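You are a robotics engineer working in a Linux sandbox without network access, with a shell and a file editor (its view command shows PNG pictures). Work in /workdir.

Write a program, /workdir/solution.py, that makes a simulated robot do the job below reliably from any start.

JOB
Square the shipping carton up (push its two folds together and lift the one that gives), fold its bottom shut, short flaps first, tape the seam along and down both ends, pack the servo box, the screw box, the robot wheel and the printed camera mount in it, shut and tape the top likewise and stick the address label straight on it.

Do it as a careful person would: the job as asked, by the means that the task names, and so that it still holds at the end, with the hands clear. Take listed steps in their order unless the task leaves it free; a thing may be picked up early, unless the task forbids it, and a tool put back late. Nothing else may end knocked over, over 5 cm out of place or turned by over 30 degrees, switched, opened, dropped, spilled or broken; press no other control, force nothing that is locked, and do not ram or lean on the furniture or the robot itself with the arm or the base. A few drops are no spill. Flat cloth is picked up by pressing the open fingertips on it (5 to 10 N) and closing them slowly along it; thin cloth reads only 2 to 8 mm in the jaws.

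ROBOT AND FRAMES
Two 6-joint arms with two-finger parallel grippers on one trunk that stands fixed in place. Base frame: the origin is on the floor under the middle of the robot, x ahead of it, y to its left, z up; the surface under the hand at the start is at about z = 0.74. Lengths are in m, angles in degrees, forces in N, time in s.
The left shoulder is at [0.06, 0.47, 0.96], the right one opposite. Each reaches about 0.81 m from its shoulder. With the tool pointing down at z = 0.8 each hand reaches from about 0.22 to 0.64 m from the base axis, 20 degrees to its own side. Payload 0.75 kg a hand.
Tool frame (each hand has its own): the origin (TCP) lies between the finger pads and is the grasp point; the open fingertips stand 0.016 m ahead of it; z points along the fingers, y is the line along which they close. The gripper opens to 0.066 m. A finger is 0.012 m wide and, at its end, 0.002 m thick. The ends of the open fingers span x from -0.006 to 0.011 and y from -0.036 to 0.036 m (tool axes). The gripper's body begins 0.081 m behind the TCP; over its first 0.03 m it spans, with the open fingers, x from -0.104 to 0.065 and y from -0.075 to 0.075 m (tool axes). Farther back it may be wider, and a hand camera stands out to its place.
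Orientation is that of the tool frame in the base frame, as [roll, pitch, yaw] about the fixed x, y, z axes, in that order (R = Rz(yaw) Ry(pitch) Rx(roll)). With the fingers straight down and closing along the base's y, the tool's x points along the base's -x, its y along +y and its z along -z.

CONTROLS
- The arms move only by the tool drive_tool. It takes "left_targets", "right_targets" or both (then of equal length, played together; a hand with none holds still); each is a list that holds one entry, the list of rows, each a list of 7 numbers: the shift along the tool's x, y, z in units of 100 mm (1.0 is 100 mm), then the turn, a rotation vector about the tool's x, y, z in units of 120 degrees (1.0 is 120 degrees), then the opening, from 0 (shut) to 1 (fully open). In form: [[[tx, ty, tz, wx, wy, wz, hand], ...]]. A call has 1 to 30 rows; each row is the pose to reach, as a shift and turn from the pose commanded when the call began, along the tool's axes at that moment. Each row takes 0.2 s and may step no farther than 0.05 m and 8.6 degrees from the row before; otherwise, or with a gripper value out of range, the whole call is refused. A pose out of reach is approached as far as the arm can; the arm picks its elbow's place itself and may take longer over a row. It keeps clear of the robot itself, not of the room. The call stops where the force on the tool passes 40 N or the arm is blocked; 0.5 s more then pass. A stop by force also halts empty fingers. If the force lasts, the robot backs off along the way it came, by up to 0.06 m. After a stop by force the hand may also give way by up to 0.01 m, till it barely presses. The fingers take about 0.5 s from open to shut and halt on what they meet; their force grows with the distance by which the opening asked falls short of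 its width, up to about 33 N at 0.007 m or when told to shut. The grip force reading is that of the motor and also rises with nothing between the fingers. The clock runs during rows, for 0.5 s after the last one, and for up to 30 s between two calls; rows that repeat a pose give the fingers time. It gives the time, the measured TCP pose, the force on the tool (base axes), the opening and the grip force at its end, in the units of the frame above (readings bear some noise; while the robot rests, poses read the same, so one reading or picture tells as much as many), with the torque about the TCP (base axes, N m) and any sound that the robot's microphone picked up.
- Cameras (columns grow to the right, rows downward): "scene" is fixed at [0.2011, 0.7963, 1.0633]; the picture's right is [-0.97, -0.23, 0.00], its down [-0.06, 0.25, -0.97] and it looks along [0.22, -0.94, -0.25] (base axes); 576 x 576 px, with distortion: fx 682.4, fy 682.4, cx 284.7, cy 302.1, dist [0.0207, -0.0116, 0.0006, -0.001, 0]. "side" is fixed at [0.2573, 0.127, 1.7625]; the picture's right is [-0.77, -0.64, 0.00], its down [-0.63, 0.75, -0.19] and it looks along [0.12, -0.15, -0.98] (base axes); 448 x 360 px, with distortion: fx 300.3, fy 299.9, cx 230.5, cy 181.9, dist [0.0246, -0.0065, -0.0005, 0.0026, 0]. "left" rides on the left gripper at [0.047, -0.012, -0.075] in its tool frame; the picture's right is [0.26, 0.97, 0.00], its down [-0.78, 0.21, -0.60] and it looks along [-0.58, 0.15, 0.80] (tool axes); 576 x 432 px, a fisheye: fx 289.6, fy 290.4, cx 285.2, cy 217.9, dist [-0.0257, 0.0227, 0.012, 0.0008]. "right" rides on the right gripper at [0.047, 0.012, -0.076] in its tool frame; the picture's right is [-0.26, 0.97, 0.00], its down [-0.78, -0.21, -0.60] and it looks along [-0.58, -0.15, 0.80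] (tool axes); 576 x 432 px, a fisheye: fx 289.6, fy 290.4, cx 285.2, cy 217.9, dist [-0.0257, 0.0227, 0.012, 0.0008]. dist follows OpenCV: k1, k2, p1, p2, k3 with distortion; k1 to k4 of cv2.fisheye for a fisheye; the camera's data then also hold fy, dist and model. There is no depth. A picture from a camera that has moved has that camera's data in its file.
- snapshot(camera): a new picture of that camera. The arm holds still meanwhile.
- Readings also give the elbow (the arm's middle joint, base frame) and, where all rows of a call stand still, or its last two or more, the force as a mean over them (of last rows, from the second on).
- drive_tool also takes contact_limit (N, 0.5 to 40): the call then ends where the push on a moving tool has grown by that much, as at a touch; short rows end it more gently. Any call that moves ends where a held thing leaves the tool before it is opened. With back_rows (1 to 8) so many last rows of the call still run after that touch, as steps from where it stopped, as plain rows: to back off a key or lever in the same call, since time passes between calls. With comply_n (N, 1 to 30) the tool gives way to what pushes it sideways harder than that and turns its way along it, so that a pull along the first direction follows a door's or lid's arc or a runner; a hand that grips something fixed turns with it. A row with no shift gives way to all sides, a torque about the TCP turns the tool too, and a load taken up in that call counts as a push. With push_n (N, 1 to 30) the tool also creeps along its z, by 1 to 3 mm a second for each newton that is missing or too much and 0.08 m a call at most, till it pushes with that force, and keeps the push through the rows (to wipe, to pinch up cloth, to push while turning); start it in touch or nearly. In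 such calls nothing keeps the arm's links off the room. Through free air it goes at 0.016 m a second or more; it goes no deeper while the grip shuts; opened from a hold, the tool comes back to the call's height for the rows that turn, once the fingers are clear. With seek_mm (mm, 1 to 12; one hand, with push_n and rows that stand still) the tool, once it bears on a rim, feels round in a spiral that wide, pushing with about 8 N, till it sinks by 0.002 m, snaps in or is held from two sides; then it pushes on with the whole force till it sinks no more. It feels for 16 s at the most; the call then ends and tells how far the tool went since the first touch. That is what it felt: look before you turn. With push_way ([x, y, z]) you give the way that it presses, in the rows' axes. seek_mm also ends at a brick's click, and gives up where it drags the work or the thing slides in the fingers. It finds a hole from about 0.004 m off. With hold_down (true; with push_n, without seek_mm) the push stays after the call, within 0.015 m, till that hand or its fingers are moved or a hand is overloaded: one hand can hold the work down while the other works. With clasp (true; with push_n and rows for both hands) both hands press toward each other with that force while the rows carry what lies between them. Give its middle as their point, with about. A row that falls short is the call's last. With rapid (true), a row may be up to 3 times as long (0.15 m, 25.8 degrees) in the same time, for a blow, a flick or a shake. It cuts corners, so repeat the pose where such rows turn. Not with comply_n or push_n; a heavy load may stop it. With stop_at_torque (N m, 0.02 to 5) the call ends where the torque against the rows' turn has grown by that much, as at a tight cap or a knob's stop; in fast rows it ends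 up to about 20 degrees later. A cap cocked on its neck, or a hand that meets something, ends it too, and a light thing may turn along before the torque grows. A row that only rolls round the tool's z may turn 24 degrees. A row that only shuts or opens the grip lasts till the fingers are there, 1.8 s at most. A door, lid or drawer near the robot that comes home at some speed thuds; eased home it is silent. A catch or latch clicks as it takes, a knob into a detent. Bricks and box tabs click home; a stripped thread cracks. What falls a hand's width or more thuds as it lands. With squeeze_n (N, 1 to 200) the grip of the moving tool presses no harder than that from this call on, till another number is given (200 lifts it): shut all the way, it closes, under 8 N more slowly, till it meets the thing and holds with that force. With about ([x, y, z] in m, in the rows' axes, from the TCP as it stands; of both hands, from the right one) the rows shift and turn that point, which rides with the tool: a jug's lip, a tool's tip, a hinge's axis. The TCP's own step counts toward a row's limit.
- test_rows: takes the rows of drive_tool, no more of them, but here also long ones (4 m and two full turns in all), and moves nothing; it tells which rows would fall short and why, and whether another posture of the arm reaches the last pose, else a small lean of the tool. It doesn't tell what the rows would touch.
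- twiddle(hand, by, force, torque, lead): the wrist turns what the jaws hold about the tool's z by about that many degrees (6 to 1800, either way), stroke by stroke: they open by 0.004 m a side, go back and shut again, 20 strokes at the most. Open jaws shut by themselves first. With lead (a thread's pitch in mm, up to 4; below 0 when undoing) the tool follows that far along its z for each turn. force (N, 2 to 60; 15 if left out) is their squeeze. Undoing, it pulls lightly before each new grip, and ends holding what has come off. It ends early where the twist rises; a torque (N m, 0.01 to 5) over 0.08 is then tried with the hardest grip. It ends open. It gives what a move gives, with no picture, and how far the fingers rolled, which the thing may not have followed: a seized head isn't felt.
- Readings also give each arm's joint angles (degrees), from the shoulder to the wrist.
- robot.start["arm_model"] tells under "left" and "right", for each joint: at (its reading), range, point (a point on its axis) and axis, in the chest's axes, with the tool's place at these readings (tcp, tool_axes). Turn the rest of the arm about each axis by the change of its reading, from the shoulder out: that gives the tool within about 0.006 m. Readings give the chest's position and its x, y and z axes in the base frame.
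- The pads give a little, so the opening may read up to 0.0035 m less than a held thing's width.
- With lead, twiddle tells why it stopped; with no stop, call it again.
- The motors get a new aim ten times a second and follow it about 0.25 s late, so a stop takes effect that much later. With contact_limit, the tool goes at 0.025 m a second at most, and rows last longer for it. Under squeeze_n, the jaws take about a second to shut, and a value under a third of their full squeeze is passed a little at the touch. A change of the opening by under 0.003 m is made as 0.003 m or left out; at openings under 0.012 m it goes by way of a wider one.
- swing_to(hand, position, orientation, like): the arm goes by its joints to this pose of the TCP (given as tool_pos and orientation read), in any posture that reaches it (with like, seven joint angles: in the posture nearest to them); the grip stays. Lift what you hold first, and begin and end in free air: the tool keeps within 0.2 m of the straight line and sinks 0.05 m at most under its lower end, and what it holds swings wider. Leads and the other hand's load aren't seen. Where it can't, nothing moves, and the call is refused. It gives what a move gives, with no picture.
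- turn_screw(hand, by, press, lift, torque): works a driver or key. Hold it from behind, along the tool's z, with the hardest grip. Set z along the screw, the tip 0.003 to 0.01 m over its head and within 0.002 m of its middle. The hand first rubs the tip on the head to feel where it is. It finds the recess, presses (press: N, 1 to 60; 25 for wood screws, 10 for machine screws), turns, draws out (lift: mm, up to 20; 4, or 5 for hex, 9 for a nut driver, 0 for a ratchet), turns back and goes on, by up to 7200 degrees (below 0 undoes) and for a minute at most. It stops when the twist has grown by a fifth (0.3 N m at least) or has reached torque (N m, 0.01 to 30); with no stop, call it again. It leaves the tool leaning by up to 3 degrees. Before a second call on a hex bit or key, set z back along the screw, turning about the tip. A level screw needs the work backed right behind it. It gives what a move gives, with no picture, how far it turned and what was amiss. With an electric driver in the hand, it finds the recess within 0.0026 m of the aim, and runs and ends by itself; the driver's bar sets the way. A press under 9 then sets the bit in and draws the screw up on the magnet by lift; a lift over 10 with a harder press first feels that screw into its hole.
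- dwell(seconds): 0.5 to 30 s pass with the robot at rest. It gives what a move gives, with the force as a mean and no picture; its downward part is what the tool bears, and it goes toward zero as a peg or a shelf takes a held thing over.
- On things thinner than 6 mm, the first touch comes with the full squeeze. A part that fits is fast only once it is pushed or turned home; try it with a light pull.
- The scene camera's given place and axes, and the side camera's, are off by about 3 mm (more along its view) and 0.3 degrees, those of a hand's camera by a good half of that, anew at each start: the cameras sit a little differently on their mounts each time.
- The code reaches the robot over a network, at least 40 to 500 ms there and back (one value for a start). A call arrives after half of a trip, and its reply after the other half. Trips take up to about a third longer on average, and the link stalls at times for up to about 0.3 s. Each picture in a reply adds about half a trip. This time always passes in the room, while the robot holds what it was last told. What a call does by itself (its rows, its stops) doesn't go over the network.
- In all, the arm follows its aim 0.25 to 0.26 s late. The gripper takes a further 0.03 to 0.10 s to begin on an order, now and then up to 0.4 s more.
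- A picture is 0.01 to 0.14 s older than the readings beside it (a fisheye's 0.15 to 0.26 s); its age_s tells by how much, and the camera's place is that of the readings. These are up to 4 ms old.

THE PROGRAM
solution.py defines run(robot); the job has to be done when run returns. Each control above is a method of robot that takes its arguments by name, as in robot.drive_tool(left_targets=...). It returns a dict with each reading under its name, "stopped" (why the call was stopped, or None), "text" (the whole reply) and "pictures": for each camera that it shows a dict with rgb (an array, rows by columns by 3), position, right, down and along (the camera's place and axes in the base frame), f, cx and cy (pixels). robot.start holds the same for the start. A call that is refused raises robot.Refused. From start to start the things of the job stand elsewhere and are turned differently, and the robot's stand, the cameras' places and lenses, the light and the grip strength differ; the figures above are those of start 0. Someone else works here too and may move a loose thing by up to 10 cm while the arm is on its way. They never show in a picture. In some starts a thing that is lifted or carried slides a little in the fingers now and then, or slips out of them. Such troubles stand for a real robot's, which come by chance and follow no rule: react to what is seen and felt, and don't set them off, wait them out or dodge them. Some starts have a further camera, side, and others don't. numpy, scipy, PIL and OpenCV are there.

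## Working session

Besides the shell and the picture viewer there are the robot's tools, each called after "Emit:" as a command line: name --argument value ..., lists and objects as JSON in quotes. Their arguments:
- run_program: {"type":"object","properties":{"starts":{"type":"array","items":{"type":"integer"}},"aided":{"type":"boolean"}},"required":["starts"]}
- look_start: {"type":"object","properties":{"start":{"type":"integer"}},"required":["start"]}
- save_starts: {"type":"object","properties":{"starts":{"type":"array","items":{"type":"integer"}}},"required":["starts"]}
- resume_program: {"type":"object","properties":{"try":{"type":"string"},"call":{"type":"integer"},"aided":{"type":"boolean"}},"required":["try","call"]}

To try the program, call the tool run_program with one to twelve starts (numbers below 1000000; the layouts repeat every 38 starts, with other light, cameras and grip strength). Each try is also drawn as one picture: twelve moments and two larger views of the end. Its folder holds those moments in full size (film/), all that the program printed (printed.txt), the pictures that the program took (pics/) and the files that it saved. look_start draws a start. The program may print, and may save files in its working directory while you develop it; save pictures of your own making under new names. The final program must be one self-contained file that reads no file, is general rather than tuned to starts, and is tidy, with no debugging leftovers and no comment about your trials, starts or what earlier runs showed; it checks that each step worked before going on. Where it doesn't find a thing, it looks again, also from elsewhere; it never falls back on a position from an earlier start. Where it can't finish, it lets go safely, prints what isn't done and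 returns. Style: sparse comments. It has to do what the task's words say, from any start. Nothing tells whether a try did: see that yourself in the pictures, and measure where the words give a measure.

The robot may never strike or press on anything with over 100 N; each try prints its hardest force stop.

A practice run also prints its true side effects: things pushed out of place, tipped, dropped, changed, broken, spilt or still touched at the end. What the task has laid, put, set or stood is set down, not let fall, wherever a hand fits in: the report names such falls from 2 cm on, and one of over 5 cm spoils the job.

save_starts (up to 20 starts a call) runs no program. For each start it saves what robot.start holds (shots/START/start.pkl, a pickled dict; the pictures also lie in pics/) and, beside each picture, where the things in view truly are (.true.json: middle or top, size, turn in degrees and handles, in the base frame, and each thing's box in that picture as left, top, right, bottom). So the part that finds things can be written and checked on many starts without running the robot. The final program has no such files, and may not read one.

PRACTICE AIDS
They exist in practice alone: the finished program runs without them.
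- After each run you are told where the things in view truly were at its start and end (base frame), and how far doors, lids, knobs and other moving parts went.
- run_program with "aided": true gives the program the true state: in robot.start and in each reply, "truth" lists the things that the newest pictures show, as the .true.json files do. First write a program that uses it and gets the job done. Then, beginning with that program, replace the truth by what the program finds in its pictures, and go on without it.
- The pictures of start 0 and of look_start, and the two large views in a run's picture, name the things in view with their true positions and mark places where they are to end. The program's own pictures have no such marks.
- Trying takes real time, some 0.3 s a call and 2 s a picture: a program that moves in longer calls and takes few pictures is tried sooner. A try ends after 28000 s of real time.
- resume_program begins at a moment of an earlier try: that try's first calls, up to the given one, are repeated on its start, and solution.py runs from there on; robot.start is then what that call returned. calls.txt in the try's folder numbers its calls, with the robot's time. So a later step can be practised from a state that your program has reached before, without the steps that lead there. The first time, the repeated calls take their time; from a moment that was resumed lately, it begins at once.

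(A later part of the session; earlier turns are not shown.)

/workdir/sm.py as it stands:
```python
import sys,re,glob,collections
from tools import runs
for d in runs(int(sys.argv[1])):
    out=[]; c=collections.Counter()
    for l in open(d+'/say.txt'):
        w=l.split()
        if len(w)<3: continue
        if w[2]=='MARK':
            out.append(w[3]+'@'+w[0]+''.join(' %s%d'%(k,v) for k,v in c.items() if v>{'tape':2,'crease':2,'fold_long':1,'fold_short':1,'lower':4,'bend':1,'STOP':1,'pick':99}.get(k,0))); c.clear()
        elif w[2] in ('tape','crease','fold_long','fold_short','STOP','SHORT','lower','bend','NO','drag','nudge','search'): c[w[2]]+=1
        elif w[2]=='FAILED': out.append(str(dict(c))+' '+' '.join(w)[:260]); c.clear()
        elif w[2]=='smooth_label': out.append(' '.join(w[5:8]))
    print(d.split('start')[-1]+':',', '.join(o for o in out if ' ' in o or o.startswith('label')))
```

```bash
cd /workdir && python3 sm.py 87 && wc -l src/*.py && wc -c solution.py
```

```text
30: square@152 drag1, folded@340 fold_short2 fold_long2, {} 618 #432 FAILED Failed('the carton did not tip over'), folded2@1291 fold_short2 fold_long2, -182,176,-27 yaw -71, {} 1604 #1109 FAILED Failed('the label does not lie straight'), {} 1750 #1180 FAILED Failed('the label could not be taken'), -1,-31,2 yaw 0, label@1946
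76: square@131 drag1, folded@355 fold_short2 crease4 STOP2 fold_long2, {} 630 #459 FAILED Failed('the carton did not tip over'), {} 736 #531 FAILED Failed('the carton did not tip over'), folded2@1438 fold_short2 crease3 fold_long2, 1,-31,2 yaw 1, label@1753
77: {'fold_short': 2, 'STOP': 3, 'crease': 3} 285 #179 FAILED Failed('the left hand cannot reach [ 0.26 -0.2 1.04]') line 2260, in new line 1626, in bend_long line 504, in travel line 500, in route, {} 326 #208 FAILED Failed('the left hand cannot reach [ 0.26 -0.2 1.04]') line 2260, in new line 1626, in bend_long line 504, in travel line 500, in route, folded@430 fold_long2, {} 1334 #889 FAILED Failed('the camera mount could not be packed'), folded2@1661 fold_short2 STOP3 crease3 fold_long2, -2,-35,3 yaw 0, label@1987
78: square@232 drag5, {} 251 #143 FAILED Failed('the left hand cannot reach [ 0.44 -0.06 1.04]') line 1524, in stand line 2275, in _moved line 404, in move line 343, in command, folded@510 fold_short2 crease4 STOP2 fold_long2, {} 1189 #713 FAILED Failed('the robot wheel is out of reach'), folded2@1600 fold_short2 crease3 fold_long3, -4,-30,2 yaw -1, label@1966
79: square@145 drag1, folded@372 fold_short2 crease4 fold_long2, {'STOP': 1} 891 #570 FAILED Failed('something slipped out of the right hand') line 2275, in _moved line 409, in move line 437, in play line 449, in went, {'STOP': 1} 964 #615 FAILED Failed('something slipped out of the right hand') line 2275, in _moved line 409, in move line 437, in play line 449, in went, {'STOP': 1} 1134 #719 FAILED Failed('something slipped out of the right hand') line 2275, in _moved line 409, in move line 437, in play line 449, in went, folded2@1626 fold_short2 crease4 fold_long2, 1,-33,3 yaw 2, label@1965
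80: {'drag': 8, 'STOP': 4, 'bend': 1} 222 #144 FAILED Failed('the flat carton could not be brought within reach'), {'drag': 3, 'STOP': 1} 330 #216 FAILED Failed('something slipped out of the left hand') line 2275, in _moved line 409, in move line 437, in play line 449, in went, square@470 drag1, folded@713 fold_short2 crease3 fold_long2, {'STOP': 1} 1250 #782 FAILED Failed('something slipped out of the right hand') line 2275, in _moved line 409, in move line 437, in play line 449, in went, folded2@1948 fold_short2 crease4 fold_long2, 5,-31,2 yaw 0, label@2309
81: folded@377 fold_short2 STOP2 crease4 fold_long2, {'tape': 1, 'STOP': 1} 543 #375 FAILED Failed('something slipped out of the right hand') line 2275, in _moved line 409, in move line 437, in play line 449, in went, {'STOP': 1} 1048 #721 FAILED Failed('something slipped out of the right hand') line 2275, in _moved line 409, in move line 437, in play line 449, in went, folded2@1384 fold_short2 crease4 fold_long2, 0,-32,2 yaw 0, label@1676
84: square@232 drag3, folded@441 fold_short2 STOP3 fold_long2, {'STOP': 1} 940 #608 FAILED Failed('something slipped out of the right hand') line 2275, in _moved line 409, in move line 437, in play line 449, in went, folded2@1467 fold_short2 STOP2 fold_long2, {} 1740 #1122 FAILED Failed('the left hand cannot reach [ 0.38 -0.1 0.92]') line 2260, in new line 2076, in lay_label line 504, in travel line 500, in route, {} 1774 #1141 FAILED Failed('the label is not on its feeder'), {} 1800 #1159 FAILED Failed('the label is not on its feeder'), {} 1826 #1177 FAILED Failed('the label is not on its feeder'), {} 1851 #1195 FAILED Failed('the label is not on its feeder'), {} 1877 #1213 FAILED Failed('the label is not on its feeder')
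86: square@229 drag1 bend3, folded@437 fold_short2 STOP2 fold_long2, sealed@699 STOP5, {'STOP': 1} 1152 #754 FAILED Failed('something slipped out of the right hand') line 2275, in _moved line 409, in move line 437, in play line 449, in went, folded2@1496 fold_short2 fold_long2, -2,-33,2 yaw 0, label@1834
100: {} 17 #14 FAILED Failed('there is no room to open the carton'), {} 69 #43 FAILED Failed('there is no room to open the carton'), {} 116 #72 FAILED Failed('there is no room to open the carton'), {} 162 #101 FAILED Failed('there is no room to open the carton'), {} 208 #130 FAILED Failed('there is no room to open the carton'), {} 254 #159 FAILED Failed('there is no room to open the carton')
102: square@150 drag1, folded@398 fold_short3 crease3 STOP4 fold_long2, {} 398 #246 FAILED Failed('the left hand cannot reach [ 0.43 -0.09 1.02]') line 2260, in new line 1694, in hold_shut line 504, in travel line 500, in route, {} 440 #275 FAILED Failed('the left hand cannot reach [ 0.43 -0.09 1.02]') line 2260, in new line 1694, in hold_shut line 504, in travel line 500, in route, {} 483 #304 FAILED Failed('the left hand cannot reach [ 0.43 -0.09 1.02]') line 2260, in new line 1694, in hold_shut line 504, in travel line 500, in route, {} 525 #333 FAILED Failed('the left hand cannot reach [ 0.43 -0.09 1.02]') line 2260, in new line 1694, in hold_shut line 504, in travel line 500, in route, {} 568 #362 FAILED Failed('the left hand cannot reach [ 0.43 -0.09 1.02]') line 2260, in new line 1694, in hold_shut line 504, in travel line 500, in route, {} 610 #391 FAILED Failed('the left hand cannot reach [ 0.43 -0.09 1.02]') line 2260, in new line 1694, in hold_shut line 504, in travel line 500, in route
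109: square@136 drag1, folded@406 fold_short2 STOP2 crease3 fold_long2, folded2@1431 fold_short2 crease3 fold_long2 SHORT1, 5,-33,2 yaw 0, label@1770
   249 src/bot.py
   106 src/cam.py
   100 src/dbg.py
   143 src/job1.py
   238 src/job2.py
   104 src/job3.py
   158 src/job4.py
   195 src/job5.py
   146 src/job6.py
   128 src/job7.py
   167 src/kin.py
    25 src/main.py
   120 src/main_dev.py
    79 src/plan.py
    36 src/room.py
   127 src/scene.py
   193 src/see.py
    85 src/shapes.py
  2399 total
121041 solution.py
```

```bash
cd /workdir && cat src/bot.py src/job1.py
```

```text
# -------------------------------------------------------------------- arms

YIELD = vec(0.65, 0.121, 0.095, 0.35, 0.3, 1.0)
DRAG, DRAG_PER_TORQUE = vec(0.13, 0.17, 0.46, 0.17, 0.2, 0.25), vec(0, 0.07, 0, 0.3, 0, 0)
FAULTS = np.r_[1.2, 0.3, 0.3, 3.0, 2.0, 3.0, [0.002] * 3, [0.003] * 3, [0.005] * 3]
OPEN, TIP = 0.066, 0.016
FREE = np.zeros(3)


def between(a, b, t):
    return (a[0] + (b[0] - a[0]) * t, a[1] @ spun(rotvec(a[1].T @ b[1]) * t), *(u + (v - u) * t for u, v in zip(a[2:], b[2:])))


class Arm:
    """One arm in true coordinates: it allows for its joints' offsets, sag and friction."""

    def __init__(self, side, reply):
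        self.side, self.name = side, 'left' if side == LEFT else 'right'
        self.faults, self.way = 0 * FAULTS, np.zeros(6)
        self.white = self.fingers = None
        self.carry()
        self.read(reply)
        self.opening = self.gap
        self.rest()

    def carry(self, width=0.0, origin=None, nose=FREE, weight=0.0):
        self.width, self.origin, self.nose, self.weight = width, origin, nose, weight

    def read(self, reply):
        R = Rot.from_euler('xyz', reply[self.name + '_orientation'], degrees=True).as_matrix()
        self.reading = vec(*reply[self.name + '_tool_pos']), R
        rough = np.delete(vec(*reply[self.name + '_joint angles']), 2)
        fine = follow(self.side, rough, *self.reading)
        self.angles = fine if fine is not None and np.abs(fine - rough).max() < 0.3 else rough
        self.gap, self.force = reply[self.name + '_finger_gap'], vec(*reply[self.name + '_ft_force'])

    def rest(self):
        self.sent, self.goal, self.aim = self.reading, self.pose, self.q
        self.trim, self.push = np.zeros(6), FREE

    def recalibrate(self, faults):
        self.aim, self.faults = self.aim + (faults - self.faults)[:6], faults
        self.goal = self.posed(self.aim)

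    def posed(self, q):
        p, R = forward(self.side, q)
        return p + self.faults[12:], R

    def solve(self, q, p, R):
        return follow(self.side, q, p - self.faults[12:], R)

    @property
    def q(self):
        return self.angles + self.faults[:6]

    @property
    def pose(self):
        return self.posed(self.q)

    @property
    def short(self):
        return self.goal[0] - self.pose[0]

    def command(self, p, R, push):
        """What to send so that the tool comes to a pose and pushes there with a force."""
        q = self.solve(self.aim, p, R)
        if q is None or margin(q) < min(-2, margin(self.aim) - 1.5):
            raise Failed('the %s hand cannot reach %s' % (self.name, np.round(p, 2)))
        self.way = np.clip(self.way + (q - self.aim) / 0.15, -1, 1)
        self.trim = self.trim * math.exp(-norm(q - self.aim) / 150)
        self.aim, self.goal, self.push = q, (p, R), push
        load = torques(self.side, q, [(push, self.nose), (self.weight * Z, self.nose / 2)])
        q = q - self.faults[:6] + YIELD * load + self.way * (DRAG + DRAG_PER_TORQUE * np.abs(load)) + self.trim
        q[2] = max(q[2], 13)
        return forward(self.side, q)

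    def correct(self, gain=1.0, most=6.0):
        error = self.aim - self.q
        error[np.abs(error) < 0.1] = 0
        self.way = np.where(error * self.way < 0, np.sign(error), self.way)
        self.trim = np.clip(self.trim + gain * error, -most, most)

    def postures(self, poses):
        return postures(self.side, [(pose[0] - self.faults[12:], pose[1]) for pose in poses])

    def ease(self, poses):
        return max((least for _, least in self.postures(poses)), default=-np.inf)

    def highest(self, q, height):
        """The pose over that of a posture, up to a height and leaning as little as may be, that the arm reaches from it."""
        def ease(*poses):
            return min(self.postures([(p, R), *poses]), key=lambda found: norm(wrap(found[0] - q)), default=(q, -np.inf))[1]

        p, R = self.posed(q)
        axis, least = np.cross(p - shoulder(self.side), Z), min(ease() - 1, 4)
        poses = ((vec(p[0], p[1], z), turn(axis, lean) @ R) for z in np.arange(height, p[2], -0.02) for lean in range(0, 41, 8))
        return next((pose for pose in poses if ease(pose) > least), (p, R))


class Robot:
    def __init__(self, robot):
        self.api = robot
        self.left, self.right = self.arms = Arm(LEFT, robot.start), Arm(RIGHT, robot.start)
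        self.heard = ''

    def take(self, reply):
        for arm in self.arms:
            arm.read(reply)
        self.heard += ' '.join(line for line in reply['text'].split('\n') if line.startswith('heard')) + ' '
        return reply

    def move(self, ways, step=0.04, spin=7.0, insist=0, **options):
        """Takes each arm through its waypoints (place, axes, opening, push); None keeps a value. False if stopped."""
        now = {arm: (*arm.goal, arm.opening, arm.push) for arm in ways}
        rows = []
        for k in range(max(map(len, ways.values()))):
            then = {}
            for arm, way in ways.items():
                point = (tuple(way[min(k, len(way) - 1)]) + (None,) * 4)[:4]
                then[arm] = tuple(old if new is None else new for old, new in zip(now[arm], point))
            n = math.ceil(max(max(norm(then[arm][0] - now[arm][0]) / step, angle_between(then[arm][1], now[arm][1]) / spin,
                                  norm(then[arm][3] - now[arm][3]) / 4, 0.5) for arm in ways) - 1e-6)
            rows += [{arm: between(now[arm], then[arm], (i + 1) / n) for arm in ways} for i in range(n)]
            now = then
        self.heard = ''
        for _ in range(insist + 1):
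            kept = {arm: dict(vars(arm)) for arm in ways}
            try:
                orders = [{arm: (*arm.command(p, R, push), gap) for arm, (p, R, gap, push) in row.items()} for row in rows]
            except Failed:
                for arm in ways:
                    vars(arm).update(kept[arm])
                raise
            rows = rows[self.play(orders, **options):]
            if not rows:
                return True
        return False

    def play(self, orders, **options):
        """Sends the orders in steps that the controls accept; gives how many of them were carried out."""
        last = {arm: (*arm.sent, arm.opening) for arm in self.arms}
        steps = []
        for k, order in enumerate(orders):
            order = {**last, **order}
            n = math.ceil(max(max(norm(order[arm][0] - last[arm][0]) / 0.0495, angle_between(order[arm][1], last[arm][1]) / 8.5, 1)
                              for arm in last))
            steps += [(k, {arm: between(last[arm], order[arm], (i + 1) / n) for arm in last}) for i in range(n)]
            last = order
        size = math.ceil(len(steps) / math.ceil(len(steps) / 30))
        for i in range(0, len(steps), size):
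            part, targets = steps[i:i + size], {}
            for arm in last:
                p0, R0 = arm.sent
                targets[arm.name + '_targets'] = [[
                    [*map(float, R0.T @ (p - p0) * 10), *map(float, np.degrees(rotvec(R0.T @ R)) / 120), float(np.clip(gap / OPEN, 0, 1))]
                    for p, R, gap in (row[arm] for _, row in part)]]
            reply = self.take(self.api.drive_tool(**targets, **options))
            row = re.search(r'stopped in row (\d+)', reply['text'])
            k, reached = part[min(int(row[1]), len(part)) - 1 if row else -1]
            for arm in last:
                *arm.sent, arm.opening = reached[arm]
            if not self.went(reply):
                return k
        return len(orders)

    def went(self, reply):
        """Whether a move ran to its end. A lost load is a failure."""
        halted = [arm for arm in self.arms if reply['stopped'] or arm.name + ' hand out of reach' in reply['text']]
        for arm in halted:
            arm.rest()
        for arm in self.arms:
            if arm.width and (arm.gap < arm.width - 0.008 or arm.name + ' hand): the held thing left' in (reply['stopped'] or '')):
                arm.carry()
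                raise Failed('something slipped out of the %s hand' % arm.name)
        return not halted

    def settle(self, *arms, within=0.002, tries=2):
        for _ in range(tries):
            off = [arm for arm in arms if norm(arm.short) > within]
            if off:
                for arm in off:
                    arm.correct()
                self.move({arm: [()] for arm in off})

    def grip(self, arm, opening, **options):
        return self.move({arm: [(None, None, opening)] * 2}, **options)

    def wait(self, seconds):
        self.take(self.api.dwell(seconds=seconds))

    def swing(self, arm, q):
        if margin(q) < -2:
            return False
        kept = dict(vars(arm))
        arm.aim, arm.trim = q, np.zeros(6)
        p, R = arm.command(*arm.posed(q), FREE)
        try:
            reply = self.take(self.api.swing_to(hand=arm.name, position=p.tolist(), like=np.insert(q, 2, 0).tolist(),
                                                orientation=Rot.from_matrix(R).as_euler('xyz', degrees=True).tolist()))
        except self.api.Refused:
            vars(arm).update(kept)
            return False
        arm.sent = p, R
        return self.went(reply)

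    def route(self, arm, path, height, opening):
        """Waypoints to the start of a path in a posture that suits it; where only a swing gets there, the arm swings now."""
        p, R = path[0][:2]
        first = arm.highest(arm.aim, height)
        for q, least in sorted(arm.postures(path), key=lambda k: -min(k[1], 14) - k[1] / 100 - 4 * (k[0][4] * arm.aim[4] > 0)):
            if least < -5:
                break
            last = arm.highest(q, height)
            q0, q1, start, end = arm.solve(arm.aim, *first), arm.solve(q, *last), first[0], last[0]
            shares = np.linspace(0, 1, math.ceil(max(norm(end - start) / 0.04, np.abs(q1 - q0).max() / 7, 1)) + 1)[1:]
            bowed = [(*arm.posed(q0 + (q1 - q0) * t), opening) for t in shares]
            straight = [(start + (end - start) * t, pose[1], opening) for t, pose in zip(shares, bowed)]
            level = [(vec(*bow[0][:2], pose[0][2]), *pose[1:]) for bow, pose in zip(bowed, straight)]
            for way in (straight, bowed, level):
                if joins(arm, [first] + way, q1) and min(pose[0][2] for pose in way) > min(start[2], end[2]) - 0.02:
                    return [first] + way + [(p, R, opening)]
            self.move({arm: [first]})
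            if self.swing(arm, q1):
                return [(p, R, opening)]
        raise Failed('the %s hand cannot reach %s' % (arm.name, np.round(p, 2)))

    def travel(self, paths, height, opening=None):
        """Brings each arm to the start of its path by way of a safe height."""
        ways = {arm: self.route(arm, path, height, opening) for arm, path in paths.items()}
        longest = max(map(len, ways.values()))
        ways = {arm: way[:-1] + (way[-2:-1] or [()]) * (longest - len(way)) + way[-1:] for arm, way in ways.items()}
        if not self.move(ways, step=0.045, spin=8) and any(norm(arm.pose[0] - path[0][0]) > 0.012 for arm, path in paths.items()):
            raise Failed('something is in the way of the hands')

    def look(self, arm):
        shot = Shot(self.api.snapshot(camera=arm.name)['pictures'][arm.name], arm.white, arm)
        shot.fingers = arm.fingers if arm.gap > 0.06 else None
        return shot


def joins(arm, way, end):
    q = arm.aim
    for pose in way:
        q = arm.solve(q, *pose[:2])
        if q is None or margin(q) < 2 or abs(q[4]) < 8:
            return False
    return np.abs(q - end).max() < 20


# ------------------------------------------------------------------ the job

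SURVEY = (((0.34, 0.10, 1.03, -25, 95), (0.32, -0.47, 1.05, 0, 95)), ((0.33, 0.24, 1.05, -10, 102), (0.36, -0.22, 1.06, 0, 104)),
          ((0.42, 0.14, 1.0, -90, 62), (0.42, -0.33, 1.0, 90, 66)), ((0.30, 0.12, 1.02, -10, 66), (0.30, -0.25, 1.02, 5, 68)))
FARTHER = (((0.33, 0.02, 1.02, -50, 80), (0.33, -0.58, 1.03, -20, 85)), ((0.42, 0.3, 1.03, -20, 85), (0.38, -0.1, 1.02, 40, 80)))
OVER_GUN = ((0.36, -0.22, 1.06, 0, 104), (0.42, -0.32, 1.02, -90, 62), (0.32, -0.44, 1.05, 0, 92), (0.36, -0.6, 1.04, -15, 88),
            (0.4, -0.66, 1.0, 70, 62))
HIGH = 1.05


def posed(x, y, z, azimuth, dip):
    return vec(x, y, z), pointing(azimuth, dip)


class Bench:
    """Knows where the things lie, and moves the items and the flat carton about."""

    def __init__(self, robot):
        self.bot = Robot(robot)
        self.left, self.right = self.arms = self.bot.arms
        self.items, self.gun, self.label = {}, None, None
        self.tube = self.box = self.depth = None
        self.taped = self.astray = False

    @property
    def flat(self):
        return self.tube[:3]

    @property
    def height(self):
        """The height at which the hands pass over the carton."""
        lying = 0.97 if self.tube is not None and self.tube[3] > 10 else 0.9
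        return lying if self.box is None else max(lying, TABLE + self.depth + 0.18)

    def views(self, stations, arms=None):
        shots = []
        for station in stations:
            paths = {arm: [posed(x, y, max(z, self.height + 0.01), *way)] for arm, (x, y, z, *way) in zip(arms or self.arms, station)}
            self.bot.travel(paths, 0, OPEN)
            shots += [self.bot.look(arm) for arm in paths]
        return shots

    def survey(self):
        for arm in self.arms:
            self.bot.swing(arm, arm.q)
        every = []
        for stations in (SURVEY, FARTHER, SURVEY):
            every += self.views(stations)
            shots = {arm: [shot for shot in every if shot.arm is arm] for arm in self.arms}
            for arm in self.arms:
                arm.white = np.median([shot.white for shot in shots[arm]], 0)
                dark = np.max([shot.light for shot in shots[arm]], 0) < -0.6
                arm.fingers = cv2.dilate(dark.astype(np.float32), np.ones((5, 5)))
                for shot in shots[arm]:
                    shot.balance(arm.white)
                    shot.fingers = arm.fingers
            faults = calibrate(self.arms, shots)
            if faults is None:
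                continue
            for arm, found in zip(self.arms, faults):
                arm.recalibrate(found)
            carton, label, gun = find_flat(every), find_label(every), find_gun(every)
            items = {name: find_item(every, name) for name in ITEMS}
            if not any(place is None for place in (carton, label, gun, *items.values())):
                self.tube, self.label, self.gun, self.items = np.r_[carton, 0], label, gun, items
                self.front, self.end = find_rims(every)
                return self.choose_site()
        raise Failed('the carton, the items, the label and the tape gun were not all found')

    def fixtures(self):
        return [solid(0, 0, 0, (0.36, 1.4, 0.1)), solid(*self.label, (0.122, 0.122, 0.078), 0.026), solid(*self.label, (*LABEL, 0.028), above=0.05),
                solid(*self.gun, (0.13, 0.03, 0.048), -0.09, -0.018), solid(*self.gun, (0.07, 0.104, 0.058), 0.036, 0.01),
                solid(*self.gun, (0.104, 0.07, 0.058), 0.036, 0.01), solid(*self.gun, (0.07, 0.06, 0.058), 0.12, -0.033)]

    def loose(self, but=None):
        return [solid(*place, ITEMS[name][1]) for name, place in self.items.items() if name != but]

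    def watch(self, target, arms=None, wide=1.0):
        """Pictures of a spot from both sides."""
        paths = {}
        for arm in arms or self.arms:
            azimuth = bearing(target - shoulder(arm.side))
            options = [(target - wide * far * slant(heading(azimuth + k), dip), pointing(azimuth + k, dip + 10))
                       for dip in (62, 52, 42, 72, 32) for k in (0, -20, 20) for far in (0.24, 0.3)]
            paths[arm] = [next((pose for pose in options if arm.ease([pose]) > 12 and pose[0][2] > target[2] + 0.15),
                               max(options, key=lambda pose: arm.ease([pose])))]
        self.bot.travel(paths, self.height, OPEN)
        return [self.bot.look(arm) for arm in paths]

    def rest(self, *arms):
        poses = {arm: posed(0.3, 0.36 * arm.side, HIGH, -25 * arm.side, 85) for arm in arms}
        paths = {arm: [pose] for arm, pose in poses.items() if norm(arm.goal[0] - pose[0]) > 0.02}
        if paths:
            self.bot.travel(paths, HIGH, OPEN)

    def other(self, arm):
        return self.right if arm is self.left else self.left

    def choose_site(self):
        """Where the carton is to stand: in reach of both hands, with room to be turned."""
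        def cost(p):
            return abs(p[1] + 0.14) + abs(p[0] - 0.35) + 5 * max(0, 0.15 - clearance(p[None], self.fixtures()))
        spots = grid((self.front + 0.1, 0.45), (-0.25, -0.09), 0.005).reshape(-1, 3)
        self.site = np.r_[min(spots, key=cost)[:2], -82]
        self.dock = vec(self.front + 0.05, self.site[1] + 0.18)

    def opening(self, place, slack=1.0):
        """How the left hand leans if the carton can be opened and stood up from this place, else None."""
        solids = self.fixtures()
        spread = flat_print(place)
        if spread[:, 0].max() > max(0.59, flat_print(self.flat)[:, 0].max()) or place[0] < self.front + 0.075 * slack:
            return None
        fars = [far_fold(place, square) for square in (0, 45, 90)]
        back = 0.015 * heading(place[2])
        if min(clearance(spread, solids), clearance(spread + 0.06 * Z, solids) - 0.004) < 0.01 * slack - 0.004:
            return None
        if clearance(hand_points(fars + [moved(fars[0], back)], 0), solids) < 0.012 * slack:
            return None
        if self.right.ease(fars) < 16 * slack:
            return None
        if any(clearance(footprint(*(place + (self.site - place) * t), 0.22, 0.252 - 0.07 * t), solids) < 0.012 * slack for t in (0.3, 0.6)):
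            return None
        for skew in sorted((0, -12, -24), key=lambda skew: -min(self.left.ease([near_fold(place, skew)]), 19)) + [12]:
            low = near_fold(place, skew)
            if self.left.ease([low]) > 14 * slack and clearance(hand_points([low, moved(low, -back)], 0), solids) > 0.015 * slack:
                for dip in (55, 45, 35):
                    if self.left.ease([near_fold(place, skew, dip, raised) for raised in (0, 25, 52)]) > 10 * slack:
                        return (skew, dip) if self.left.ease(standing_up(self.left, place, self.site, ON_FLAPS)) > 7 * slack else None
        return None

    def choose_flat(self):
        """The place nearest to where the flat carton lies from which it can be opened."""
        if self.opening(self.flat, 0.8):
            return self.flat
        places = [vec(x, y, yaw) for x in np.arange(0.3, 0.47, 0.015) for y in np.arange(-0.27, 0.03, 0.015) for yaw in range(-115, -59, 5)]
        places.sort(key=lambda place: norm((place - self.flat) * (1, 1, 0.003)))
        for slack in (1.3, 1.0, 0.8, 0.6):
            for place in places:
                if self.opening(place, slack):
                    return place
        raise Failed('there is no room to open the carton')
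```

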